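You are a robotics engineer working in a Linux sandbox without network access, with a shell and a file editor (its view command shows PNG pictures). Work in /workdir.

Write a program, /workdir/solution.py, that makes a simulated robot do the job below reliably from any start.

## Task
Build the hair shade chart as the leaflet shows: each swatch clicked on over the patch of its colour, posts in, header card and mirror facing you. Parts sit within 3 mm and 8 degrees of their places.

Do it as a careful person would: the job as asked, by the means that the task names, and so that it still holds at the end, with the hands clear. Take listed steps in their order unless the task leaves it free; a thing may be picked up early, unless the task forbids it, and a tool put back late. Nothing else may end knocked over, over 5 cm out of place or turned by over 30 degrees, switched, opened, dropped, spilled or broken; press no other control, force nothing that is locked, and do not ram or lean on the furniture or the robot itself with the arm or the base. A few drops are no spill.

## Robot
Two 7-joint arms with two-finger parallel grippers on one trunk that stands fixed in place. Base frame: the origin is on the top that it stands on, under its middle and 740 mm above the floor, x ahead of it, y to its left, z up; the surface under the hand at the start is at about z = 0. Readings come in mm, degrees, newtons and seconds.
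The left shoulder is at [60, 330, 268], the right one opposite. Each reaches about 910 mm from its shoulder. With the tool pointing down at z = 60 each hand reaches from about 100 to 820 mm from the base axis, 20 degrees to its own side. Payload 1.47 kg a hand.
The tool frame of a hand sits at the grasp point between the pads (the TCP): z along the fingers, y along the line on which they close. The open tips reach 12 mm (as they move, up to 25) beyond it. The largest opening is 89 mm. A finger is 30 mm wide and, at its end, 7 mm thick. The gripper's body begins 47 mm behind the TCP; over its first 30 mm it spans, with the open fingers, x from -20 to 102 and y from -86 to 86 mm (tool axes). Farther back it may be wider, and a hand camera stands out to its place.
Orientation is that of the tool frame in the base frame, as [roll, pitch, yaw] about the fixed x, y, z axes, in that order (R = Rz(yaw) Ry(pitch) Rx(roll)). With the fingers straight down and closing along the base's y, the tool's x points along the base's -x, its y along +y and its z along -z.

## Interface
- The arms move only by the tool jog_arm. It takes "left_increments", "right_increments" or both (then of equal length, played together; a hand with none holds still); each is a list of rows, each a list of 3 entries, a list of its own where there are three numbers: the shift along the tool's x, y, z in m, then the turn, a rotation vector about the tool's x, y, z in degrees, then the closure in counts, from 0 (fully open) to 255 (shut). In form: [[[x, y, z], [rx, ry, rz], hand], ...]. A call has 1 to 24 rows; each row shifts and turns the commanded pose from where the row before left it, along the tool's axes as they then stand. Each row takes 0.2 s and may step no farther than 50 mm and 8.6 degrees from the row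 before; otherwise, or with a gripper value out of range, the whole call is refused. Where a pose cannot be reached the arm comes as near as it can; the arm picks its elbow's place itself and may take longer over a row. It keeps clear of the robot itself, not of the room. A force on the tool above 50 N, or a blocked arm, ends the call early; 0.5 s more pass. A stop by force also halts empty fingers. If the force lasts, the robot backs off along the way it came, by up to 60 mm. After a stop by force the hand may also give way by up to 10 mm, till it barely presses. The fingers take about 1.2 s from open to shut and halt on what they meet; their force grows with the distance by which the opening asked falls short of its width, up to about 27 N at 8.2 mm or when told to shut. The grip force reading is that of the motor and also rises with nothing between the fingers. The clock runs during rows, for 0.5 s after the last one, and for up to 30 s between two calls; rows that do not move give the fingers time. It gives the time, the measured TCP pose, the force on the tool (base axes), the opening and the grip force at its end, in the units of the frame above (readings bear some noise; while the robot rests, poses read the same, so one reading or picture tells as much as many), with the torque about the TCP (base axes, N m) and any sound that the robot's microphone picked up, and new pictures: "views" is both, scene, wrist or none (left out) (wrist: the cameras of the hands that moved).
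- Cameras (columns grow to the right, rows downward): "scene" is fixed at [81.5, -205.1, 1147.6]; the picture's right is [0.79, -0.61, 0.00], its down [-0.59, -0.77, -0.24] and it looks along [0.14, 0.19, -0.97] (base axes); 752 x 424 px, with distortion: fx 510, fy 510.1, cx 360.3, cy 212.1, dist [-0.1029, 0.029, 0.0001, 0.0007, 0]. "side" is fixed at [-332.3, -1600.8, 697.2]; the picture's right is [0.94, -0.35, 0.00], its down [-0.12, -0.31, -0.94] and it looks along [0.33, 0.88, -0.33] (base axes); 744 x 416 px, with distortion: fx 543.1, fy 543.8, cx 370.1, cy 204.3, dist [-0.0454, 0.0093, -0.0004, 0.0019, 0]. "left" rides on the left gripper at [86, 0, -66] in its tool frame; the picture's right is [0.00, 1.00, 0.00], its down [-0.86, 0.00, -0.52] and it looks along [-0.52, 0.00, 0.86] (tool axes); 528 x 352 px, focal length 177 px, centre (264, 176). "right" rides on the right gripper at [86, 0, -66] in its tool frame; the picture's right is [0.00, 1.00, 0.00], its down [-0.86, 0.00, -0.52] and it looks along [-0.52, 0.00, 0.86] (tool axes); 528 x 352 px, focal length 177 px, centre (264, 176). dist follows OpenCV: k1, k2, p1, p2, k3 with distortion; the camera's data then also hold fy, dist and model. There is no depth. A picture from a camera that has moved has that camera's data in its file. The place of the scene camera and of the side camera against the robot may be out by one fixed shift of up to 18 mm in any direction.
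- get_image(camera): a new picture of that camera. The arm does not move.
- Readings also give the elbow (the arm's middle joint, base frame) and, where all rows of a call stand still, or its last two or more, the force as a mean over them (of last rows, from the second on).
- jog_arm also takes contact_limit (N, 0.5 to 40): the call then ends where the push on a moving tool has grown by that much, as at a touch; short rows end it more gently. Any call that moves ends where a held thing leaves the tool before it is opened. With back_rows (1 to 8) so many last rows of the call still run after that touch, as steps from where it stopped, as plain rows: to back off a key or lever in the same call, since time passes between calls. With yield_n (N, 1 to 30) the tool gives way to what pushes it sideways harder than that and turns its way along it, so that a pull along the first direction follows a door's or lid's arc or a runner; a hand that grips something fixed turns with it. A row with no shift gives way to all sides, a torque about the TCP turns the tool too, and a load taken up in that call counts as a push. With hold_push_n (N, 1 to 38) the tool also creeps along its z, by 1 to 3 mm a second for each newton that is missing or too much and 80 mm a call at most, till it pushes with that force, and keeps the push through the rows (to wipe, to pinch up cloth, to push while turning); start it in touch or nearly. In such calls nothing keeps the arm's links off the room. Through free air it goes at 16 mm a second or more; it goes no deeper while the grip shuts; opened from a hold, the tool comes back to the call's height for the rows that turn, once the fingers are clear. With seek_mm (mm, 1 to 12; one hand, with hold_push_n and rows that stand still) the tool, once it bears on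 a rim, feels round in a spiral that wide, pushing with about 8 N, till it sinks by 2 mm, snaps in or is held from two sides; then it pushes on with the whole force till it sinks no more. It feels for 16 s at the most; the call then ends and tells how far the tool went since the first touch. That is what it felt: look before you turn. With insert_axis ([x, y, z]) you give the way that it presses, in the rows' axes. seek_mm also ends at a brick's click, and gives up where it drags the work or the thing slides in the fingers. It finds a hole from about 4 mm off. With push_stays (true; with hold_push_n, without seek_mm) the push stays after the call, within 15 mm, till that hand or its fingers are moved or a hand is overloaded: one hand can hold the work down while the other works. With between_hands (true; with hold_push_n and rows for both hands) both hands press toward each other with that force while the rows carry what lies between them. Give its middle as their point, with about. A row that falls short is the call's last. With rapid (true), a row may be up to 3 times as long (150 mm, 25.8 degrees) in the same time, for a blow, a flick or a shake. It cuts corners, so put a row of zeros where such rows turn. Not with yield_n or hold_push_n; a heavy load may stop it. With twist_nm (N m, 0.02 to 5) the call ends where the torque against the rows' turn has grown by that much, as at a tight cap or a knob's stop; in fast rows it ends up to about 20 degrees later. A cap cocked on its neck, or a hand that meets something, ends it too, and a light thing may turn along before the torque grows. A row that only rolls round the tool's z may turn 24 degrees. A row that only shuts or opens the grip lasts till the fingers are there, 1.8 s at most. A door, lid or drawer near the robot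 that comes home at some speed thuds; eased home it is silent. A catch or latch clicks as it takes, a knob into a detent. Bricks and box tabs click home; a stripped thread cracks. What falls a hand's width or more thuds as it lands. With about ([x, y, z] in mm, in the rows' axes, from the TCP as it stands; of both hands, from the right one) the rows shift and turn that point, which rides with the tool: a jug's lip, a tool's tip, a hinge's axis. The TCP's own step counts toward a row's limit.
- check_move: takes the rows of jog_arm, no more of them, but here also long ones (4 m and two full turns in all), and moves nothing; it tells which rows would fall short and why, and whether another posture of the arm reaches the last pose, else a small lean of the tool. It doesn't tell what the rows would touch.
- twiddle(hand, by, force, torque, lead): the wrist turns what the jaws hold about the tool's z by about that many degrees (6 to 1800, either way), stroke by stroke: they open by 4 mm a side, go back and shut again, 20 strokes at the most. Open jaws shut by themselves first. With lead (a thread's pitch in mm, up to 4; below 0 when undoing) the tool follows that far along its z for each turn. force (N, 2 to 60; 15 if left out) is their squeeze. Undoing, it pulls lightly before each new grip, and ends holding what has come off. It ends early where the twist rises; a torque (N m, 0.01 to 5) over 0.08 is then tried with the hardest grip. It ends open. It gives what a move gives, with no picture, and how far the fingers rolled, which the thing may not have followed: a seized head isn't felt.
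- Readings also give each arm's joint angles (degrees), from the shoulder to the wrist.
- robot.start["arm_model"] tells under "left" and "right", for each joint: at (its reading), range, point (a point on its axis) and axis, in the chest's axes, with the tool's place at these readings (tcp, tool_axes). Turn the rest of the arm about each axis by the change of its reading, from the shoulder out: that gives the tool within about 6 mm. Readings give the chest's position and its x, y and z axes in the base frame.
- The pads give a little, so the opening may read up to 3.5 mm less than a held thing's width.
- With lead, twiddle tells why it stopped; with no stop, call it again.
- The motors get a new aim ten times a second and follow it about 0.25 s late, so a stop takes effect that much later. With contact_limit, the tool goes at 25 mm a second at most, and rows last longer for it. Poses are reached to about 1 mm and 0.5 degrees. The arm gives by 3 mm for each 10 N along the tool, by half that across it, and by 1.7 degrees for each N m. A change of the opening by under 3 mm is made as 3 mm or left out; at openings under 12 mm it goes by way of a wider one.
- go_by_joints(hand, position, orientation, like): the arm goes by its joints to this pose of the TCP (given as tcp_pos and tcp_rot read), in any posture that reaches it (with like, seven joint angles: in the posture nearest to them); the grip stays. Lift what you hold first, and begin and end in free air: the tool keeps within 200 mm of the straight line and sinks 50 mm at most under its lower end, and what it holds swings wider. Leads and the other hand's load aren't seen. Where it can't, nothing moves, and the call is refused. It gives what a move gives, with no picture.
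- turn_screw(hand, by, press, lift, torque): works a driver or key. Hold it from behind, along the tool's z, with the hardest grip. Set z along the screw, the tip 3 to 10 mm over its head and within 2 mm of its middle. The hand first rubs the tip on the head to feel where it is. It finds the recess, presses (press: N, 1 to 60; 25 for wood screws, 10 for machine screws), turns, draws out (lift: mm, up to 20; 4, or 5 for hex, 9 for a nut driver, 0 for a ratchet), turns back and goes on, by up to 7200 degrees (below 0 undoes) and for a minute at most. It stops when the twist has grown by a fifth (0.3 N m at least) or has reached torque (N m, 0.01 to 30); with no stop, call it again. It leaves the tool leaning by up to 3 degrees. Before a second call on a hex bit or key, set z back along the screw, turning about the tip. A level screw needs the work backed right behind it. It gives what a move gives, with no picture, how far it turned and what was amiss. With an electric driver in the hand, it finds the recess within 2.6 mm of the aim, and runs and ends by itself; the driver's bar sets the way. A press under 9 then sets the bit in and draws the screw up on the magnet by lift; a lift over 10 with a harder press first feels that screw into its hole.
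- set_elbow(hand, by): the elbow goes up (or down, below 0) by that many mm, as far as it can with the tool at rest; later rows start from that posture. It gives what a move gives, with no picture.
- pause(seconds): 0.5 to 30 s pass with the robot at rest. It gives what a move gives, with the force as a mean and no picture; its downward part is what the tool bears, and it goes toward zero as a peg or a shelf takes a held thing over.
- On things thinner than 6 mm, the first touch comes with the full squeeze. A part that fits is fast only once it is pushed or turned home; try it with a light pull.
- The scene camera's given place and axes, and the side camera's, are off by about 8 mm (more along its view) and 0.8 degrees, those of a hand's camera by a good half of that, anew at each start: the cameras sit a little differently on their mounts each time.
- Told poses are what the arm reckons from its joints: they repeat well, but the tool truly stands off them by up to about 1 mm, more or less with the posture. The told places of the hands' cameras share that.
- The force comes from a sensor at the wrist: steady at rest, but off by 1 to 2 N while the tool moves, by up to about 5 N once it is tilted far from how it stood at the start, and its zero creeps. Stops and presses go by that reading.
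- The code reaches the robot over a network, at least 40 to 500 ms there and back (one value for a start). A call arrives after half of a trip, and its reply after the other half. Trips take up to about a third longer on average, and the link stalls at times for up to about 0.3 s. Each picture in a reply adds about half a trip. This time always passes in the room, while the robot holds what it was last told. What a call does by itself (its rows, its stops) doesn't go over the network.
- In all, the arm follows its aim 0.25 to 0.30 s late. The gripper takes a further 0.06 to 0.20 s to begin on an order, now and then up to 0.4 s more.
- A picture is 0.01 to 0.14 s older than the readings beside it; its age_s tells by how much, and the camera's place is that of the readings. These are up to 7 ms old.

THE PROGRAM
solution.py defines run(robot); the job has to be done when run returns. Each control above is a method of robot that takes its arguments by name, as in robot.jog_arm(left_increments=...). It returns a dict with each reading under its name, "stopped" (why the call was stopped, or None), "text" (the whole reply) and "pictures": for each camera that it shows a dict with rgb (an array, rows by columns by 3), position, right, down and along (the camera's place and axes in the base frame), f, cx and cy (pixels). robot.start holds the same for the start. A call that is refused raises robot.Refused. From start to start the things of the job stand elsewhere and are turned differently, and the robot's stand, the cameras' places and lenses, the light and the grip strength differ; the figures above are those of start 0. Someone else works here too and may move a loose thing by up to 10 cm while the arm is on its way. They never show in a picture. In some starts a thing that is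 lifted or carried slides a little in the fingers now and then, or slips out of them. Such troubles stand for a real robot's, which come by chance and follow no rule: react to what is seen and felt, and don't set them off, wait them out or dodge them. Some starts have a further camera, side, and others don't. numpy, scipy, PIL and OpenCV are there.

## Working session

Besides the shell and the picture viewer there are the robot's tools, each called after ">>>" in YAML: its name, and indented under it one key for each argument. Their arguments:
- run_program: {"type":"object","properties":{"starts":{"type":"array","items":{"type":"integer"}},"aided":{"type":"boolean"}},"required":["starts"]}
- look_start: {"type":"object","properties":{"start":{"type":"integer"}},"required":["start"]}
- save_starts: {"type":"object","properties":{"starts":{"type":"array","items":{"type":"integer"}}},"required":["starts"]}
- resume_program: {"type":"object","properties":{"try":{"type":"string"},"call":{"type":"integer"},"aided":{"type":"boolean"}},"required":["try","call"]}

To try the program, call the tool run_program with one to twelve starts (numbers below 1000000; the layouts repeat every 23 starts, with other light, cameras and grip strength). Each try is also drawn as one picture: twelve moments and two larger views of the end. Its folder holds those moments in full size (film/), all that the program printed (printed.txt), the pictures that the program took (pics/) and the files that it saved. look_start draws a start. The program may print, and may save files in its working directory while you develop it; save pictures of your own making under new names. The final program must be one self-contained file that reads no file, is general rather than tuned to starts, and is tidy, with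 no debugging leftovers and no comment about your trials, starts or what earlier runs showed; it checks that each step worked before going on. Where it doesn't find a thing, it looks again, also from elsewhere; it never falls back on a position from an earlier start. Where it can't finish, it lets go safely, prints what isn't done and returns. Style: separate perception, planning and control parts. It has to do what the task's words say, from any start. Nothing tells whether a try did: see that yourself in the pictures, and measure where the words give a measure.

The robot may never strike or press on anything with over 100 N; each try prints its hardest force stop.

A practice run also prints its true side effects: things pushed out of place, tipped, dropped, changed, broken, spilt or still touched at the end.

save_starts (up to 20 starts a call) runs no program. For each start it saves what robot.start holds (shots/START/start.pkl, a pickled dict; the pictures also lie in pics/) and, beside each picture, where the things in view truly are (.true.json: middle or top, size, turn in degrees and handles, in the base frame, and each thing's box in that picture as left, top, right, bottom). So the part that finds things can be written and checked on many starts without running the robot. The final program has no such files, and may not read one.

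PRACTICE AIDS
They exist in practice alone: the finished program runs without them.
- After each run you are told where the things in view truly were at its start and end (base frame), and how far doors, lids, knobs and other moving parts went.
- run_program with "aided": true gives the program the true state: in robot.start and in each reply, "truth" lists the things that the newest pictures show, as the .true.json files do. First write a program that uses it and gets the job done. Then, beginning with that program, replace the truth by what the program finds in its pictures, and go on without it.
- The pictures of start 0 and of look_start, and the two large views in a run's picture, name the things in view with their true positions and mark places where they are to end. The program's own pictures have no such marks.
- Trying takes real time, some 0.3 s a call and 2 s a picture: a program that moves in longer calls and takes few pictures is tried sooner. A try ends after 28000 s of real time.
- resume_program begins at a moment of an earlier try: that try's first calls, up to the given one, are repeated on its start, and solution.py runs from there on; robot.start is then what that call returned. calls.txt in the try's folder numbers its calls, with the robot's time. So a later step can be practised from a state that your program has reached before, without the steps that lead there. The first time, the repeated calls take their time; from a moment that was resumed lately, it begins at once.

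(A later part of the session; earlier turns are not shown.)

```bash
cd /workdir && cat src/i_lookout.py src/j_job.py
```

```text
class Lookout:
    """Moves the hands' cameras about and keeps the world up to date."""

    def __init__(self, rig, world):
        self.rig, self.planner, self.world = rig, rig.planner, world
        self.missing = []  # parts that were sought in vain
        self.overview = rig.picture(rig.robot.start['pictures']['scene'])  # shows the leaflet where the world has it

    def rise(self):
        """Take the hands straight up, and keep them above everything on the table."""
        self.world.floor = self.world.TALLEST
        for hand in self.rig.hands.values():
            hand.feel(shift(z=max(0, self.world.floor + 40 - hand.pose[2, 3])) @ hand.pose)

    def visit(self, view):
        """A picture from a viewpoint; None if it cannot be reached."""
        hand = self.rig.hands[view.arm]
        try:
            hand.set_opening(OPEN)
            self.rig.bring(view.arm, view.posture, room=120)
        except Trouble:
            return None
        return hand.picture()

    def scan(self, spots=None):
        """Pictures from on high until each spot, by default of the whole table, has been seen from two places."""
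        if spots is None:
            spots = grid(np.arange(-150, 900, 35), np.arange(-850, 851, 35), [0])
            spots = spots[cdist(spots, [arm.foot for arm in self.planner.arms]).min(1) < 780]

        def near(eye):
            return np.linalg.norm(spots[:, :2] - eye[:2], axis=1) < 430

        def gain(view):
            seen = sum((shown * (1 + (np.linalg.norm(eye - view.camera[:3, 3]) < 140)) for eye, shown in covered), 0)
            return (sights[view] * wanted * np.maximum(2 - seen, 0)).sum() - self.planner.travel(view.posture, view.arm.posture) / 20

        sights = {view: self.planner.in_sight(view, spots) & near(view.camera[:3, 3]) for view in self.planner.high_viewpoints()}
        pictures, covered = [], []
        while sights and len(pictures) < 14:
            wanted = self.world.inside(spots) > 10
            view = max(sights, key=gain)
            if gain(view) < 15:
                break
            del sights[view]
            picture = self.visit(view)
            if picture:
                self.world.widen(picture)
                pictures.append(picture)
                covered.append((picture.eye, picture.shows(picture.project(spots)) & near(picture.eye)))
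        return pictures

    def look_at(self, points, count, arms=None, distances=(230, 300), slants=(15, 35), front=None):
        """Pictures of some points from directions that differ as much as they can; from their front, if they have one."""
        def merit(view):
            novelty = min([apart(view.camera, picture.pose)[1] for picture in pictures] + [120])
            return novelty - self.planner.travel(view.posture, view.arm.posture) / 4 - view.camera[2, 3] / 10

        views, pictures = self.planner.viewpoints_on(points, arms or self.planner.arms, distances, slants), []
        views = [view for view in views if front is None or unit(view.camera[:3, 3] - points.mean(0)) @ front > 0.35] or views
        for _ in range(count + 3):
            if views and len(pictures) < count:
                view = max(views, key=merit)
                views.remove(view)
                pictures += filter(None, [self.visit(view)])
        return pictures

    def calibrate(self, pictures):
        """Find how each camera sits on its hand, and correct the pictures and the board's pose."""
        board, steps = self.world.board, []
        for hand in self.rig.hands.values():
            own = [picture for picture in pictures if picture.side == hand.side]
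            error, pose, met = calibrate(board.pose, own)
            if met > 0.7:
                hand.camera_error = error
                steps.append(untwist(inverse(board.pose) @ pose))
                for picture in own:
                    picture.mount(error)
        if steps:
            board.pose = board.pose @ twist(np.mean(steps, 0))

    def find_furniture(self, pictures):
        """Start the world anew with the board, the leaflet, and the rack with the card."""
        world = self.world
        pose = find_board(world, pictures)
        if pose is None:
            raise Trouble('the board was not found')
        world.board = Thing('board', BOARD, pose)
        world.things = [world.board]
        self.calibrate(pictures)
        for name, solid in (('leaflet', LEAFLET), ('rack', RACK)):
            pose = find_large(world, pictures, solid)
            if pose is None:
                raise Trouble(f'the {name} was not found')
            world.things.append(Thing(name, solid, pose))
        world.leaflet, world.rack = world.things[1:]
        pose = find_racked_card(world, pictures)
        if pose is None:
            raise Trouble('the header card was not found')
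        world.things.append(Thing('header card', CARD, pose))

    def survey(self):
        """Find everything on the table; gives the pictures that were taken."""
        world, start = self.world, self.rig.robot.start['pictures']
        pictures = [self.rig.picture(start[hand.side], hand) for hand in self.rig.hands.values()]
        for picture in pictures + [self.overview]:
            world.widen(picture)
        self.rise()
        for attempts_left in (2, 1, 0):
            pictures += self.scan()
            try:
                self.find_furniture(pictures)
            except Trouble:
                if attempts_left:
                    continue
                raise
            parts = find_parts(world, pictures)
            if len(parts) == sum(PART_COUNTS.values()):
                break
        world.things += parts
        world.things += find_clutter(world, pictures)
        world.floor = 0
        spots = carry(world.board.pose, [(*patch, BOARD_TOP) for patch in PATCHES + POST_SOCKETS])
        for arm in self.planner.arms:
            pictures += self.look_at(spots, 3, [arm])
        self.calibrate(pictures)
        for part in parts:
            part.pose = refine(part.solid, part.pose, pictures, reaches=FINE, others=world.besides(part))[0]
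            part.colour = colour_of(part.solid, part.pose, pictures)
        return pictures

    def look_around(self, place, reach, distances):
        """Three pictures of the table around a place."""
        pictures = self.look_at(place * [1, 1, 0] + grid((-reach, 0, reach), (-reach, 0, reach), [10]), 3, distances=distances)
        for picture in pictures:
            register(self.world, picture)
        return pictures

    def locate(self, part, lost):
        """Seek a part around its last place, then everywhere; gives its pose, or None, and the pictures.

        A faint find counts where the part was before, or if both searches make it.
        Other parts whose places turn out to be empty are added to the lost ones.
        """
        world, guess, faint = self.world, replace(part), []
        for around in (carry(part.pose, part.solid.middle), None):
            pictures = self.scan() if around is None else self.look_around(around, 90, (280, 350))
            for closer in (False, True):
                lost += world.missed_in(pictures)
                world.things = world.besides(*lost)
                guess.pose, met = find_stray(world, pictures, guess, around)
                needed = 0.6 if alike(guess.pose, part.pose, 4, 8) else 0.68 if closer else 0.8
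                if met > needed and (closer or not guess.fallen):
                    return guess.pose, pictures
                if not closer:
                    around = carry(guess.pose, part.solid.middle)
                    pictures = self.look_around(around, 40, (190, 240)) + pictures[:3]
            faint += [guess.pose] * bool(met > 0.5)
        return guess.pose if len(faint) == 2 and alike(*faint, 4, 8) else None, pictures

    def locate_card(self):
        """Seek the card in its rack and at the posts; gives its pose, or None, and the pictures."""
        world = self.world
        for slot, find in ((world.rack.pose @ CARD_SLOT, find_racked_card), (world.board.pose @ CARD_SEAT, find_dropped_card)):
            pictures = self.look_at(carry(slot, CARD.corners), 3, distances=(300, 380), slants=(35, 50), front=-slot[:3, 1])
            for picture in pictures:
                register(world, picture)
            pose = find(world, pictures)
            if pose is not None:
                break
        return pose, pictures

    def leaflet_moved(self):
        return sameness(self.world.leaflet, self.overview, self.rig.overview()) < 0.3

    def locate_leaflet(self):
        world, leaflet = self.world, self.world.leaflet
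        self.rise()
        world.things.remove(leaflet)
        pose = find_large(world, self.scan(), LEAFLET)
        leaflet.pose = leaflet.pose if pose is None else pose
        world.things.append(leaflet)
        world.floor, self.overview = 0, self.rig.overview()

    def search(self, lost):
        """Find loose parts again; those that are not found are dropped from the world."""
        world, lost = self.world, list(lost)
        world.things, world.floor = world.besides(*lost), POST_HEIGHT + 25
        while lost:
            part = lost[0]
            pose, pictures = self.locate_card() if part.solid is CARD else self.locate(part, lost)
            if pose is not None and part.solid is SWATCH and pose[2, 2] > 0.8:
                colour = colour_of(SWATCH, pose, pictures)
                part = min((other for other in lost + self.missing if other.solid is SWATCH),
                           key=lambda other: np.linalg.norm((other.colour - colour) * [0.3, 1, 1]))
            lost, self.missing = ([other for other in parts if other is not part] for parts in (lost, self.missing))
            part.pose, part.seen, part.fitted = part.pose if pose is None else pose, pose, False
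            (self.missing if pose is None else world.things).append(part)
        world.floor = 0

    def confirm(self, part, picture):
        """Check in a close picture that a part and its neighbours are still where they were, else find them."""
        world, pose = self.world, part.pose
        lost = world.missed_in([picture])
        if part.solid is CARD:
            pose = refine(CARD, pose, [picture], (2, 1, 0, 2, 0, 0.5), FINE, pose, world.besides(part))[0]
        elif picture.shows(picture.project(part.corners)).mean() > 0.6:
            turns = (0, 90) if part.solid is POST and not part.fallen else (0,)
            others = world.before(part, [picture]) if part.fallen else world.besides(part)
            pose, met = best_turn(part.solid, pose, [picture], turns, others=others)
            lost += [part] * bool(met < (0.4 if part.fallen else 0.55) and part not in lost)
        if lost:
            self.search(lost)
            return False
        part.pose, planned = pose, part.pose
        return alike(pose, planned, 6, 8)

    def inspect(self, parts):
        """Look at fitted parts from several sides, and find again those that do not sit in their places."""
        pictures = self.look_at(np.concatenate([part.corners for part in parts]), 3, distances=(300, 380))
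        for picture in pictures:
            register(self.world, picture)
        self.search([part for part in parts if not sits(self.world, part, pictures)])


class Fitter:
    """Picks parts up and fits them to the board."""

    TOUCH = 5.0  # the force in N that counts as meeting something

    def __init__(self, rig, world, lookout):
        self.rig, self.planner, self.world, self.lookout = rig, rig.planner, world, lookout
        self.hand = self.part = self.grip = None  # the hand at work, if any, and what it is after
        self.held = None  # the part's pose in the tool frame

    # ---- handling

    def approach(self, part, transfer):
        """Bring the fingers down to a part; tells whether things stood as the plan has them."""
        hand, grip = self.rig.hands[transfer.arm], transfer.grip
        hand.set_opening(grip.opening)
        self.rig.bring(hand.arm, *transfer.pick.postures[::2], room=100)
        if not part.fitted and not self.lookout.confirm(part, hand.picture()):
            return False
        self.hand, self.part, self.grip, self.held, self.rig.sounds = hand, part, grip, inverse(grip.tool), ''
        part.pose = part.pose @ grip.skew
        hand.move(grip.hover(part.pose))
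        goal = grip.hover(part.pose, 0 if grip.width else 4)
        arrived = hand.feel(goal, contact_limit=self.TOUCH) or (part.fallen and alike(hand.pose, goal, 4, 5))
        if self.lookout.leaflet_moved():
            self.let_go()
            self.lookout.locate_leaflet()
            return False
        if not arrived:
            raise Trouble(f'the fingers met something on their way to the {part.name}')
        return True

    def lift(self):
        hand, part = self.hand, self.part
        hand.set_opening(0)
        if abs(hand.arm.opening - self.grip.width) > 2.5:
            raise Trouble(f'the fingers did not close on the {part.name}')
        self.world.things.remove(part)
        hand.arm.load = load_of(part.solid, self.held)
        self.bring_part(shift(z=LIFTS[part.solid]) @ hand.aim @ self.held, stride=15)

    def holds(self):
        return self.hand.arm.load is not None and abs(self.hand.arm.opening - self.grip.width) < 2.5

    def listen(self):
        self.part.clicked = self.rig.sounds.rfind('snap') > self.rig.sounds.rfind('pop')

    def check_hold(self):
        self.part.pose = self.hand.pose @ self.held
        self.listen()
        if not self.holds():
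            raise Trouble(f'the {self.part.name} slipped out')

    def bring_part(self, pose, **options):
        """Move the held part straight to a pose; tells whether it got there untouched."""
        arrived = self.hand.feel(pose @ inverse(self.held), **options)
        self.check_hold()
        return arrived

    def set_down(self):
        """Lower the held part until it rests on something."""
        pose = self.hand.aim @ self.held
        self.bring_part(shift(z=-2 - carry(pose, self.part.solid.corners)[:, 2].min()) @ pose, contact_limit=3)

    def let_go(self):
        """Open the fingers and back away from the part."""
        hand, part, grip = self.hand, self.part, self.grip
        hand.set_opening(max(grip.release, hand.arm.opening))
        if part not in self.world.things:
            self.world.things.append(part)
        hand.arm.load = self.hand = None
        hand.feel(shift(*(grip.hover(part.pose) - grip.hover(part.pose, 0))[:3, 3]) @ hand.aim)
        self.listen()

    def give_up(self, transfer):
        """After a trouble, put back what the hand holds and get it clear."""
        if self.hand:
            self.part.pose = self.hand.pose @ self.held
            with suppress(Trouble):
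                self.check_hold()
                self.bring_part(shift(z=max(0, transfer.goal[2, 3] + LIFTS[self.part.solid] - self.part.pose[2, 3])) @ self.part.pose)
                self.rig.bring(transfer.arm, *transfer.pick.postures[::-2])
            with suppress(Trouble):
                self.check_hold()
                self.set_down()
            self.let_go()

    def drag(self, goal):
        """Press on the part with the fingertips and draw it along."""
        hand, part, start = self.hand, self.part, self.part.pose
        hand.feel(shift(z=-9) @ hand.aim, stride=2, contact_limit=3)
        hand.push(5, np.tile(np.r_[(goal - start)[:3, 3] @ hand.aim[:3, :3], 0, 0, 0] / 20, (20, 1)))
        part.pose = hand.pose @ self.held
        self.let_go()
        self.lookout.search([part])
        if alike(part.pose, start, 5, 5):
            raise Trouble(f'the {part.name} did not follow the fingers')

    # ---- sighting

    def post_watcher(self):
        """Bring the free hand to where its camera sees the held part from the side; None if it cannot get there."""
        busy, part = self.hand.arm, self.part
        arm, closing = self.planner.other(busy), self.hand.pose[:3, 1]
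        spots = carry(part.pose, part.solid.corners * [1, 1, 0.5])
        views = self.planner.viewpoints_on(spots, [arm], (200, 270, 340), (45, 60))

        def merit(view):
            sight = view.camera[:3, 3] - part.pose[:3, 3]
            return abs(unit(sight) @ closing) - np.linalg.norm(sight) / 800

        self.rig.hands[arm].set_opening(OPEN)
        for view in sorted(views, key=merit, reverse=True):
            room = self.planner.room(busy, [busy.posture], [view.posture]).min()
            if room > 45 and self.rig.travel(arm, view.posture):
                return self.rig.hands[arm]
        return None

    def sight(self, watcher=None):
        """Measure how the held part stands to the board; tells whether it showed well."""
        part, pictures = self.part, [hand.picture() for hand in (self.hand, watcher) if hand]
        tool = [register(self.world, picture, part) for picture in pictures][0] @ self.hand.pose
        pose, met = fit_in_hand(part.solid, tool @ inverse(self.grip.tool), tool, pictures)
        if met > 0.5:
            part.pose, self.held = pose, inverse(self.hand.pose) @ pose
        return met > 0.6

    def allow_for_slide(self, goal):
        """Go above the goal in a posture that suits the way the part has come to sit in the fingers."""
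        arm, self.grip = self.hand.arm, copy(self.grip)
        self.grip.tool, arm.load = inverse(self.held), load_of(self.part.solid, self.held)
        place = Errand(self.planner, self.part).reach(arm, self.grip, goal, self.grip.release)
        if place is None:
            raise Trouble(f'the {self.part.name} has slid too far in the fingers')
        self.rig.bring(arm, *place.postures[::-2])
        self.check_hold()

    # ---- fitting

    def insert(self, goal, attempt):
        """Sight the part above its goal and make attempts, the later ones a little to the side.

        A swatch is first sighted by its own hand's camera alone.
        """
        if self.part.solid is SWATCH and self.sight() and attempt(goal):
            return
        watcher = None
        for aside in ((0, 0), (0, 0), *circle(1.5, 4)):
            self.bring_part(shift(z=LIFTS[self.part.solid]) @ goal)
            watcher = watcher or self.post_watcher()
            self.sight(watcher)
            if not alike(self.held, inverse(self.grip.tool), 20, 8):
                self.allow_for_slide(goal)
                watcher = self.post_watcher()
                self.sight(watcher)
            if attempt(goal @ shift(*aside)):
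                return
        raise Trouble(f'the {self.part.name} did not go into its place')

    def click_on(self, goal):
        """Lower a swatch onto its peg, feeling for it if need be, and press it home; tells whether it went on."""
        def height():
            self.check_hold()
            return self.part.pose[2, 3] - goal[2, 3]

        self.bring_part(shift(z=PEG_HEIGHT + 2) @ goal, contact_limit=self.TOUCH)
        self.bring_part(shift(z=-1) @ goal, stride=2, contact_limit=self.TOUCH)
        if height() > PEG_HEIGHT / 2:
            self.hand.press(24, seek_mm=4)
        if height() < PEG_HEIGHT / 2 and not self.part.clicked:
            self.hand.press(24)
        return height() < 1.5 or self.part.clicked

    def press_home(self):
        """Press with the shut fingers on a swatch that sits on its peg but was not heard to click."""
        pressed = abs(self.hand.press(30)) > 22
        self.let_go()
        self.part.clicked = pressed

    def plug_in(self, goal):
        """Lower the foot of a post or of the mirror into its socket; tells whether it went in."""
        self.bring_part(shift(z=BOARD_TOP - SOCKET_FLOOR + 6) @ goal, contact_limit=self.TOUCH)
        self.bring_part(shift(z=-2) @ goal, stride=3, contact_limit=8)
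        return self.part.pose[2, 3] < goal[2, 3] + 4

    def lead_in(self, mouth, watcher):
        """Lead the card into the tops of the grooves, one corner after the other; tells whether it went freely."""
        def tipped(along, height, angle):
            return mouth @ shift(along - 108, 0, height) @ turn(y=-angle) @ shift(108)

        for height in (10, 5):
            self.bring_part(tipped(2.5, height, 4), stride=10)
            self.sight(watcher)
        unloaded = self.hand.reading('wrist_torque')
        for step in ((2.5, -4, 4), (2.5, -9, 4), (-3, -9, 4), (-3, -9, 1.2), (-3, -9, 0), (0, -12, 0), (0, -18, 0)):
            self.bring_part(tipped(*step), stride=4, contact_limit=3)
            if np.linalg.norm(self.hand.reading('wrist_torque') - unloaded) > 0.17:
                self.bring_part(shift(z=mouth[2, 3] + 20 - self.part.pose[2, 3]) @ self.part.pose, stride=10)
                return False
        return True

    def slide_in(self, goal):
        """Bring the card down between the posts."""
        watcher = self.post_watcher()
        if not watcher:
            raise Trouble('no camera can be brought to face the header card')
        if not any(self.lead_in(goal @ shift(z=POST_HEIGHT - GROOVE_FLOOR), watcher) for _ in range(4)):
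            raise Trouble('the header card did not go into the grooves')
        self.bring_part(shift(z=3) @ goal, stride=4, contact_limit=8)
        self.bring_part(shift(z=-1) @ goal, stride=2, contact_limit=2)

    def deliver(self, transfer, final):
        """Carry the held part to the goal of a transfer, leave it there and see how it stands."""
        part, upright = self.part, not self.part.fallen
        self.lift()
        self.rig.bring(transfer.arm, *transfer.place.postures[::-2])
        self.check_hold()
        if not final:
            self.set_down()
        elif part.solid is CARD:
            self.slide_in(transfer.goal)
        else:
            self.insert(transfer.goal, self.click_on if part.solid is SWATCH else self.plug_in)
        part.pose = transfer.goal
        self.let_go()
        if final and part.solid is not CARD:
            picture = self.rig.hands[transfer.arm].picture()
            register(self.world, picture)
            if not sits(self.world, part, [picture]):
                raise Trouble(f'the {part.name} does not sit in its place')
        elif not final and not upright:
            self.lookout.search([part])

    def carry_out(self, part, transfer, goals):
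        if not self.approach(part, transfer):
            return
        if part.fitted:
            self.press_home()
        elif transfer.grip.width:
            self.deliver(transfer, any(transfer.goal is goal for goal in goals))
        else:
            self.drag(transfer.goal)

    def fit(self, part, goals):
        """Bring a part to one of its goal poses, trying again after each trouble."""
        failed = []
        self.lookout.search([part] if part not in self.world.things else [])
        for _ in range(16):
            if part not in self.world.things:
                raise Trouble(f'the {part.name} is lost')
            for goal in goals:
                if alike(part.pose, goal, *((8, 15) if part.clicked else (3, 6))):
                    part.pose, part.fitted = goal, True
            if part.fitted and (part.clicked or part.solid is not SWATCH):
                return
            transfer = Errand(self.planner, part, failed).plan(goals)
            if transfer is None:
                raise Trouble(f'no hand can bring the {part.name} to its place')
            try:
                self.carry_out(part, transfer, goals)
            except Trouble:
                failed.append((transfer.arm, transfer.grip))
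                self.give_up(transfer)
                self.lookout.search([part])
        raise Trouble(f'the {part.name} could not be fitted')


# =============================================================================
# The job
# =============================================================================


def list_steps(world, pictures):
    """Each part with the poses in which it may end, in the leaflet's order."""
    board = world.board.pose
    swatches, posts, cards, mirrors = ([thing for thing in world.things if thing.solid is solid]
                                       for solid in (SWATCH, POST, CARD, MIRROR))
    patches = np.array([colour_at(carry(board, PATCH_SPOTS + [*patch, 0]), pictures) for patch in PATCHES])
    pegs = pair_colours(np.array([swatch.colour for swatch in swatches]), patches)
    steps = []
    for peg, swatch in sorted(zip(pegs, swatches), key=lambda pair: pair[0]):
        swatch.name = f'swatch for patch {peg + 1}'
        steps.append((swatch, [board @ shift(*PEGS[peg], BOARD_TOP)]))
    posts.sort(key=lambda post: carry(inverse(board), post.pose[:3, 3])[0])
    steps += [(post, [board @ shift(*socket, SOCKET_FLOOR) @ turn(z=yaw) for yaw in (0, 180)])
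              for post, socket in zip(posts, POST_SOCKETS)]
    steps += [(card, [board @ CARD_SEAT]) for card in cards]
    return steps + [(mirror, [board @ shift(*MIRROR_SOCKET, SOCKET_FLOOR)]) for mirror in mirrors]


def build(fitter, steps):
    """Fit the parts that are not yet in their places, going on past those that fail."""
    for part, goals in steps:
        posts_in = sum(other.fitted for other, _ in steps if other.solid is POST) == len(POST_SOCKETS)
        if not part.fitted and (posts_in or part.solid is not CARD):
            try:
                fitter.fit(part, goals)
            except Trouble as trouble:
                print(f'Trouble: {trouble}.')


def run(robot):
    world = World()
    rig = Rig(robot, world)
    lookout = Lookout(rig, world)
    fitter = Fitter(rig, world, lookout)
    try:
        steps = list_steps(world, lookout.survey())
        for _ in range(2):
            build(fitter, steps)
            lookout.inspect([part for part, _ in steps if part.fitted])
            if all(part.fitted for part, _ in steps):
                break
    except Trouble as trouble:
        print(f'Not done: {trouble}.')
        return
    left = [part.name for part, _ in steps if not part.fitted]
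    left += [f'a {KINDS[solid][0]} that was not found' for solid, count in PART_COUNTS.items()
             for _ in range(count - sum(part.solid is solid for part, _ in steps))]
    print(f'Not fitted: {", ".join(left)}.' if left else 'The chart is built.')
```

```bash
cd /workdir && cat src/c_picture.py src/c_search.py src/d_world.py
```

```text
# =============================================================================
# Perception
# =============================================================================

LOOK_AXES = np.array([(1 / 3, 1, 0), (1 / 3, -1, -1), (1 / 3, 0, 1)], np.float32)


def look_of(rgb):
    """Lightness and two tints (red and blue against green), all as logarithms."""
    return np.log(np.asarray(rgb, np.float32) + 8) @ LOOK_AXES


def blur(image, width):
    """A wide Gaussian blur, done on a smaller copy."""
    small = cv2.resize(image, None, fx=0.25, fy=0.25, interpolation=cv2.INTER_AREA)
    return cv2.resize(cv2.GaussianBlur(small, (0, 0), width / 4), image.shape[1::-1])


def grow(mask, pixels):
    """A mask made wider, or narrower for a negative number."""
    kernel = cv2.getStructuringElement(cv2.MORPH_ELLIPSE, (2 * abs(pixels) + 1,) * 2)
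    return (cv2.dilate if pixels > 0 else cv2.erode)(mask.astype(np.uint8), kernel) > 0


def blocked(eye, rays, spheres):
    """Which of the unit rays from an eye meet one of the spheres that lie around it."""
    spheres = spheres[np.linalg.norm(spheres[:, :3] - eye, axis=1) > spheres[:, 3]]
    offsets = spheres[:, :3] - eye
    return (rays @ offsets.T > np.sqrt((offsets ** 2).sum(1) - spheres[:, 3] ** 2)).any(-1)


class Picture:
    """A picture with its camera, and with the parts of the robot that were in its way."""

    def __init__(self, shot, side, spheres, hand, error):
        self.side, self.spheres, self.hand = side, spheres, hand
        self.lens = np.array([(shot['f'], 0, shot['cx'] - 0.5), (0, shot.get('fy', shot['f']), shot['cy'] - 0.5),
                              (0, 0, 1)])
        self.rgb = np.asarray(shot['rgb'], np.float32)
        if 'dist' in shot:
            self.rgb = cv2.undistort(self.rgb, self.lens, np.array(shot['dist'], float))
        self.size = np.array(self.rgb.shape[1::-1])
        self.look = look_of(cv2.GaussianBlur(self.rgb, (0, 0), 0.7))
        self.told = shift(*shot['position'])
        self.told[:3, :3] = Rotation.from_matrix(np.c_[shot['right'], shot['down'], shot['along']]).as_matrix()
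        self.mount(error)

    def mount(self, error):
        """Correct the told place of the camera, and mask the robot."""
        self.pose = self.told @ error
        coarse = blocked(self.eye, unit(self.rays(4)), self.spheres).astype(np.uint8)
        self.hidden = grow(cv2.resize(coarse, tuple(self.size)), 4) | grow(self.cover(self.hand), 2)
        self.tell_table()

    @property
    def eye(self):
        return self.pose[:3, 3]

    def rays(self, stride):
        """The lines of sight of every so many pixels, in the base frame."""
        columns, rows = [np.arange((stride - 1) / 2, size, stride) for size in self.size]
        pixels = np.dstack([*np.meshgrid(columns, rows), np.ones((len(rows), len(columns)))])
        return pixels @ (self.pose[:3, :3] @ np.linalg.inv(self.lens)).T

    def ground(self, stride):
        """Where those lines meet the table's plane."""
        rays = self.rays(stride)
        return self.eye[:2] - self.eye[2] * rays[..., :2] / np.minimum(rays[..., 2:], -1e-3)

    def pixels(self, seen):
        """Pixels of points that are given in the camera's frame."""
        return seen @ self.lens[:2].T / np.maximum(seen[..., 2:], 1.0)

    def project(self, points):
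        return self.pixels(carry(inverse(self.pose), points))

    def sample(self, image, pixels, outside=0.0, method=cv2.INTER_LINEAR):
        """Values of an image at an array (rows, columns, 2) of pixels."""
        return cv2.remap(image, pixels.astype(np.float32), None, method, borderValue=[outside] * 3)

    def shows(self, pixels, cover=False):
        """Which pixels lie inside the picture, hidden neither by the robot nor by a mask."""
        inside = ((pixels > 3) & (pixels < self.size - 4)).all(-1)
        column, row = np.moveaxis(pixels.clip(0, self.size - 1).round().astype(int), -1, 0)
        return inside & ~(self.hidden | cover)[row, column]

    def cover(self, pieces):
        """The mask of convex pieces that are given by their corners."""
        mask = np.zeros(self.rgb.shape[:2], np.uint8)
        for corners in pieces:
            seen = carry(inverse(self.pose), corners)
            front, behind = seen[seen[:, 2] > 10], seen[seen[:, 2] <= 10]
            if len(front):
                cuts = [near + (front - near) * (10 - near[2]) / (front[:, 2:] - near[2]) for near in behind]
                outline = cv2.convexHull((self.pixels(np.concatenate([front, *cuts])) * 8).astype(np.int32))
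                cv2.fillConvexPoly(mask, outline, 1, shift=3)
        return mask > 0

    def silhouette(self, solid, pose):
        return self.cover([carry(pose, piece.corners) for piece in solid.pieces])

    def stand_out(self, bare, region, below, above):
        """Give each pixel a number from 0 (like a surface, of which some bare pixels are known) to 1 (something else).

        The surface's look is followed through shade and glare over a region.  A
        pixel's look may fall below it or rise above it by so much.
        """
        usual = np.median(self.look[bare], 0)
        for _ in range(3):
            weight = bare.astype(np.float32)
            off = self.look - (blur(self.look * weight[..., None], 16) + 0.05 * usual) / (blur(weight, 16)[..., None] + 0.05)
            distance = np.linalg.norm(off / np.where(off > 0, above, below), axis=-1).astype(np.float32)
            bare = grow(cv2.GaussianBlur(distance, (0, 0), 1.5) < 1.0, -1) & region
        return (distance - 1.1).clip(0, 1)

    def tell_table(self):
        """Find the table, the least red of the large surfaces, and how foreign to it each pixel is."""
        smooth = cv2.GaussianBlur(self.look, (0, 0), 2)
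        lit = ~self.hidden & grow(smooth[..., 0] > np.median(smooth[..., 0][~self.hidden]) - 0.9, -3)
        bare = grow(lit & (smooth[..., 1] < np.percentile(smooth[..., 1][lit], 3) + 0.04), -1)
        bare = bare if bare.any() else lit
        self.table = np.median(smooth[bare], 0)
        self.foreign = self.stand_out(bare, ~self.hidden, (0.6, 0.09, 0.08), (0.25, 0.045, 0.08))

    def likeness(self, colour):
        """How much each pixel looks like a colour that is given against the table's, from 0 to 1."""
        tolerance = np.array([0.7, 0.1, 0.1]) + np.multiply([0, 0.3, 0.3], np.linalg.norm(colour[1:]))
        return np.exp(-(((self.look - self.table - colour) / tolerance) ** 2).sum(-1)).astype(np.float32)

    def unexplained(self, things):
        """How foreign each pixel is to the table, or to the board's top, and where the known things account for that."""
        pieces = [(thing, piece, carry(thing.pose, piece.corners)) for thing in things for piece in thing.solid.pieces]
        covered = grow(self.cover([corners for _, _, corners in pieces]), 2)
        top = self.cover([carry(thing.pose, SLAB.corners[1::2]) for thing, piece, _ in pieces if piece is SLAB])
        marked = self.cover([corners for _, piece, corners in pieces if piece not in (SLAB, EARS)])
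        region = grow(top, -2) & ~grow(marked, 2) & ~self.hidden
        if region.sum() < 200:
            return self.foreign, covered
        bare = region & (np.abs(self.look - np.median(self.look[region], 0)) < (0.4, 0.06, 0.06)).all(-1)
        on_board = self.stand_out(bare, region, (0.6, 0.02, 0.06), (0.2, 0.06, 0.025))
        return np.where(grow(top, -2), on_board, self.foreign), covered & ~region

    def table_points(self):
        """Places on the largest stretches of bare table."""
        bare = grow((self.foreign < 0.2) & ~self.hidden, -4)
        count, labels, stats, _ = cv2.connectedComponentsWithStats(bare.astype(np.uint8))
        areas = stats[:, cv2.CC_STAT_AREA] * (np.arange(count) > 0)
        ground = self.ground(1)[(areas > max(1500, 0.2 * areas.max()))[labels]]
        return ground[np.linalg.norm(ground - self.eye[:2], axis=1) < 1.6 * self.eye[2]]


# ---- fitting a solid's edges ------------------------------------------------

def find_edges(picture, seen, along, reach):
    """For edge points in a camera's frame: their normals, how far along these an edge lies, and its strength."""
    pixels = picture.pixels(seen)
    tangents = unit(picture.pixels(seen + 0.5 * along) - pixels)
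    normals = tangents[:, ::-1] * [-1, 1]
    steps = np.arange(-reach - 1, reach + 1.01, 0.25)
    across = pixels[:, None] + steps[:, None] * normals[:, None]
    profiles = sum(picture.sample(picture.rgb, across + aside * tangents[:, None], method=cv2.INTER_CUBIC)
                   for aside in (-0.8, 0, 0.8)) / 3
    slopes, steps = np.linalg.norm(profiles[:, 6:] - profiles[:, :-6], axis=2), steps[4:-4]
    before, middle, after = slopes[:, :-2], slopes[:, 1:-1], slopes[:, 2:]
    peaks = np.where((middle > before) & (middle >= after), middle, 0)
    best = np.arange(len(seen)), (np.sqrt(peaks) * np.exp(-0.7 * (steps / reach) ** 2)).argmax(1)
    between = (before - after)[best] / np.minimum((before - 2 * middle + after)[best], -1e-6)
    return normals, steps[best[1]] + between.clip(-1, 1) / 8, peaks[best]


def edge_errors(solid, picture, cover, placing, numbers, free, reach):
    """For the edges that show: how they move with the free numbers, how far off they are, and how strong."""
    pose = placing(numbers, picture)
    points, along = solid.seen_edges(inverse(pose)[:3, 3])
    shown = picture.shows(picture.pixels(carry(pose, points)), cover)
    if not shown.any():
        return np.zeros((0, len(free))), [], []
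    points, seen = points[shown], carry(pose, points[shown])
    normals, miss, strength = find_edges(picture, seen, along[shown] @ pose[:3, :3].T, reach)
    nudged = [carry(placing(numbers + 0.01 * nudge, picture), points) for nudge in np.eye(len(numbers))[free]]
    return ((picture.pixels(np.array(nudged)) - picture.pixels(seen)) * normals).sum(-1).T / 0.01, miss, strength


def fit_edges(solid, pictures, placing, spread, reaches, others=(), restarts=0):
    """Fit some numbers so that a solid's edges lie on those in the pictures.

    placing(numbers, picture) is the solid's pose in the picture's camera frame,
    spread tells how far each number may be from zero, and reaches how many pixels
    away edges are sought in each round.  Edges under the other things are left
    out.  Gives the numbers and the share of the edges that were met.
    """
    spread, chance = np.asarray(spread, float), np.random.default_rng(0)
    free = np.flatnonzero(spread)
    stiffness = spread[free] ** -2.0
    covers = [grow(picture.cover([carry(thing.pose, piece.corners) for thing in others for piece in thing.solid.pieces]), 3)
              for picture in pictures]

    def settle(numbers):
        for reach in reaches:
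            errors = [edge_errors(solid, picture, cover, placing, numbers, free, reach) for picture, cover in zip(pictures, covers)]
            if sum(len(miss) for _, miss, _ in errors) < 12:
                return numbers, 0.0
            effect, miss, strength = map(np.concatenate, zip(*errors))
            step, clear = np.zeros(len(free)), strength > 9
            for _ in range(6):
                weights = clear / (1 + ((miss - effect @ step) / max(0.4, reach / 4)) ** 2)
                step = np.linalg.solve(effect.T @ (effect * weights[:, None]) + np.diag(stiffness),
                                       effect.T @ (weights * miss) - stiffness * numbers[free])
            numbers[free] += step
        return numbers, (clear & (np.abs(miss - effect @ step) < 0.8)).mean()

    best = settle(np.zeros(len(spread)))
    for _ in range(restarts):
        if best[1] < 0.88:
            best = max(best, settle(chance.normal(best[0] * chance.uniform(0.5, 1), spread)), key=lambda fit: fit[1])
    return best


SLIDING = (8, 8, 0, 0, 0, 8)  # how a thing on a level face may be off: x, y, z and turns about them
ROUGH, FINE = (5, 4, 3, 2, 1.5, 1.5), (2.5, 2, 1.5, 1.5)


def refine(solid, pose, pictures, spread=SLIDING, reaches=ROUGH, frame=None, others=(), restarts=0):
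    """A better pose, moved within a frame (else about the solid's middle), and the share of edges met."""
    frame = shift(*carry(pose, solid.middle)) if frame is None else frame
    within = inverse(frame) @ pose
    numbers, met = fit_edges(solid, pictures, lambda numbers, picture: inverse(picture.pose) @ frame @ twist(numbers) @ within,
                             spread, reaches, others, restarts)
    return frame @ twist(numbers) @ within, met


# ---- searching the table ----------------------------------------------------

class Area:
    """The table, or the part of it around a place, with what the pictures say about the space above it.

    Lines of sight that meet a known thing or miss the table say nothing.
    """

    def __init__(self, world, pictures, known, cell, around=None, colour=None):
        low, high = (world.outline.min(0), world.outline.max(0)) if around is None else (around[:2] - 220, around[:2] + 220)
        self.cell, self.layers = cell, {}
        self.places = np.dstack(np.meshgrid(*[np.arange(start, end, cell) for start, end in zip(low, high)]))
        self.views = []
        for picture in pictures:
            ground = picture.ground(4)
            useful = (world.inside(ground) > 8) & (np.linalg.norm(ground - picture.eye[:2], axis=-1) < 2 * picture.eye[2])
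            useful = cv2.resize(useful.astype(np.uint8), tuple(picture.size)) > 0
            foreign, covered = picture.unexplained(known) if colour is None else (picture.likeness(colour), False)
            foreign = cv2.GaussianBlur(foreign, (0, 0), 0.8)
            useful &= ~picture.hidden & ~(covered & (foreign > 0.1))
            self.views.append((picture, np.dstack([foreign, useful]).astype(np.float32)))

    def at(self, points):
        """For an array of points: how foreign the pictures look on average, and in the picture where they look least so."""
        total, count, least = np.zeros((3, *points.shape[:2]), np.float32)
        least += 2
        for picture, image in self.views:
            foreign, useful = np.moveaxis(picture.sample(image, picture.project(points)), -1, 0)
            useful = useful > 0.9
            total, count = total + foreign * useful, count + useful
            least = np.where(useful, np.minimum(least, foreign), least)
        return (total + 0.03) / (count + 0.1), np.where(count > 0, least, 0.3)

    def layer(self, height):
        if height not in self.layers:
            self.layers[height] = self.at(np.dstack([self.places, np.full(self.places.shape[:2], height)]))
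        return self.layers[height]

    def search(self, solid, heights, yaws, count, rest=np.eye(4)):
        """The likeliest poses of a solid that rests on the table: filled inside, bare around."""
        half = int((solid.radius + 6 * self.cell) / self.cell)
        patch = grid(*[np.arange(-half, half + 1) * self.cell] * 2)[:, ::-1]
        rest = shift(*-carry(rest, solid.middle)[:2]) @ rest
        scores = np.zeros((len(yaws), *self.places.shape[:2]), np.float32)
        for height in heights:
            mean, least = self.layer(height)
            gaps = solid.gap(carry(inverse(rest), np.c_[patch, np.full(len(patch), height)]))
            gaps = gaps.reshape(2 * half + 1, -1).astype(np.float32) / self.cell
            for score, yaw in zip(scores, yaws):
                turned = cv2.warpAffine(gaps, cv2.getRotationMatrix2D((half, half), -yaw, 1), gaps.shape, borderValue=99)
                inside, around = (turned < 0.2).astype(np.float32), ((turned > 1) & (turned < 4)).astype(np.float32)
                score += cv2.filter2D(mean, -1, inside / inside.sum(), borderType=cv2.BORDER_CONSTANT) / len(heights)
                score -= cv2.filter2D(least, -1, around / around.sum(), borderType=cv2.BORDER_REPLICATE) / len(heights)
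        found = []
        for _ in range(count):
            turn_index, row, column = np.unravel_index(scores.argmax(), scores.shape)
            found.append((scores[turn_index, row, column], flat(*self.places[row, column], yaws[turn_index]) @ rest))
            scores[:, np.linalg.norm(self.places - self.places[row, column], axis=-1) < max(22, solid.radius / 2)] = -1
        return found


@dataclass(eq=False)
class Thing:
    name: str
    solid: Solid
    pose: np.ndarray
    colour: np.ndarray = None
    seen: np.ndarray = None  # the pose in which a search last found it
    fitted: bool = False  # whether it sits in its place on the board
    clicked: bool = False  # whether it was heard to snap on

    @property
    def corners(self):
        return carry(self.pose, self.solid.corners)

    @property
    def fallen(self):
        """Whether it does anything but stand upright on the table."""
        return self.pose[2, 2] < 0.9999 or abs(self.pose[2, 3]) > 1

    def gap(self, points):
        return self.solid.gap(carry(inverse(self.pose), points))

    def hides(self, eye, points):
        """Which points lie behind the thing."""
        return self.solid.entry(carry(inverse(self.pose), eye), (points - eye) @ self.pose[:3, :3]) < 0.95


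class World:
    """What is known of the table and of the things on it."""

    TALLEST = 290.0  # nothing on the table reaches higher

    def __init__(self):
        self.things, self.board, self.leaflet, self.rack = [], None, None, None
        self.floor = self.TALLEST  # the arms keep above this until the things are found
        self.outline = np.zeros((0, 2))
        self.table_sides = self.walls = None

    def besides(self, *things):
        return [thing for thing in self.things if thing not in things]

    @property
    def large(self):
        return [thing for thing in self.things if thing.solid.high[2] > 40 and thing.solid.radius > 70]

    def hides(self, eye, points):
        """Which points lie behind a large thing."""
        return np.any([thing.hides(eye, points) for thing in self.large] + [np.zeros(len(points))], 0)

    def before(self, part, pictures):
        """The things, other than the board, that hide some of a part."""
        return [thing for thing in self.besides(part, self.board)
                if any(thing.hides(picture.eye, part.corners).any() for picture in pictures)]

    def occupied(self, points):
        """Which points lie inside the table or inside a thing."""
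        return np.min([points[:, 2], *[thing.gap(points) for thing in self.things]], 0) < -1.5

    def missed_in(self, pictures):
        """The loose parts in whose places a picture shows bare table."""
        def gone(part, picture):
            inner = grow(picture.silhouette(part.solid, part.pose), -1) & ~picture.hidden
            return inner.sum() > 60 and picture.foreign[inner].mean() < 0.3

        return [part for part in self.things
                if part.solid in PART_COUNTS and not part.fitted and any(gone(part, picture) for picture in pictures)]

    def widen(self, picture):
        """Add the bare table that a picture shows.  Walls may stand anywhere beyond it, except behind the robot."""
        points = np.r_[self.outline, picture.table_points(), block((-30, 150), 700, (0,))[:, :2]]
        self.outline = cv2.approxPolyDP(cv2.convexHull(points.astype(np.float32)), 4, True)[:, 0].astype(float)
        self.table_sides = ConvexHull(self.outline).equations
        self.walls = ConvexHull(np.r_[self.outline, [(-450, -560), (-450, 560)]]).equations

    def inside(self, places):
        """How far places lie inside the table's edge."""
        return -(places[..., :2] @ self.table_sides[:, :2].T + self.table_sides[:, 2]).max(-1)

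    def room(self, places, level, part):
        """The free distance around places, to the table's edge and to all but a part that rises above a level."""
        points = np.c_[places[:, :2], np.full(len(places), level + 6)]
        return np.min([self.inside(points)] + [piece.gap(carry(inverse(thing.pose), points))
                                               for thing in self.besides(part) for piece in thing.solid.pieces
                                               if carry(thing.pose, piece.corners)[:, 2].max() > level + 2], 0)

    def gap(self, points, ignore=(), table=True):
        """The free distance around points; far things are left out."""
        gaps = -(points[:, :2] @ self.walls[:, :2].T + self.walls[:, 2]).max(1)
        if table:
            gaps = np.minimum(gaps, points[:, 2] - self.floor)
        low = np.flatnonzero(points[:, 2] < self.TALLEST + 90)
        for thing in self.things:
            if thing not in ignore:
                local = carry(inverse(thing.pose), points[low])
                near = ((local > thing.solid.low - 90) & (local < thing.solid.high + 90)).all(1)
                if near.any():
                    gaps[low[near]] = np.minimum(gaps[low[near]], thing.solid.gap(local[near]))
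        return gaps
```

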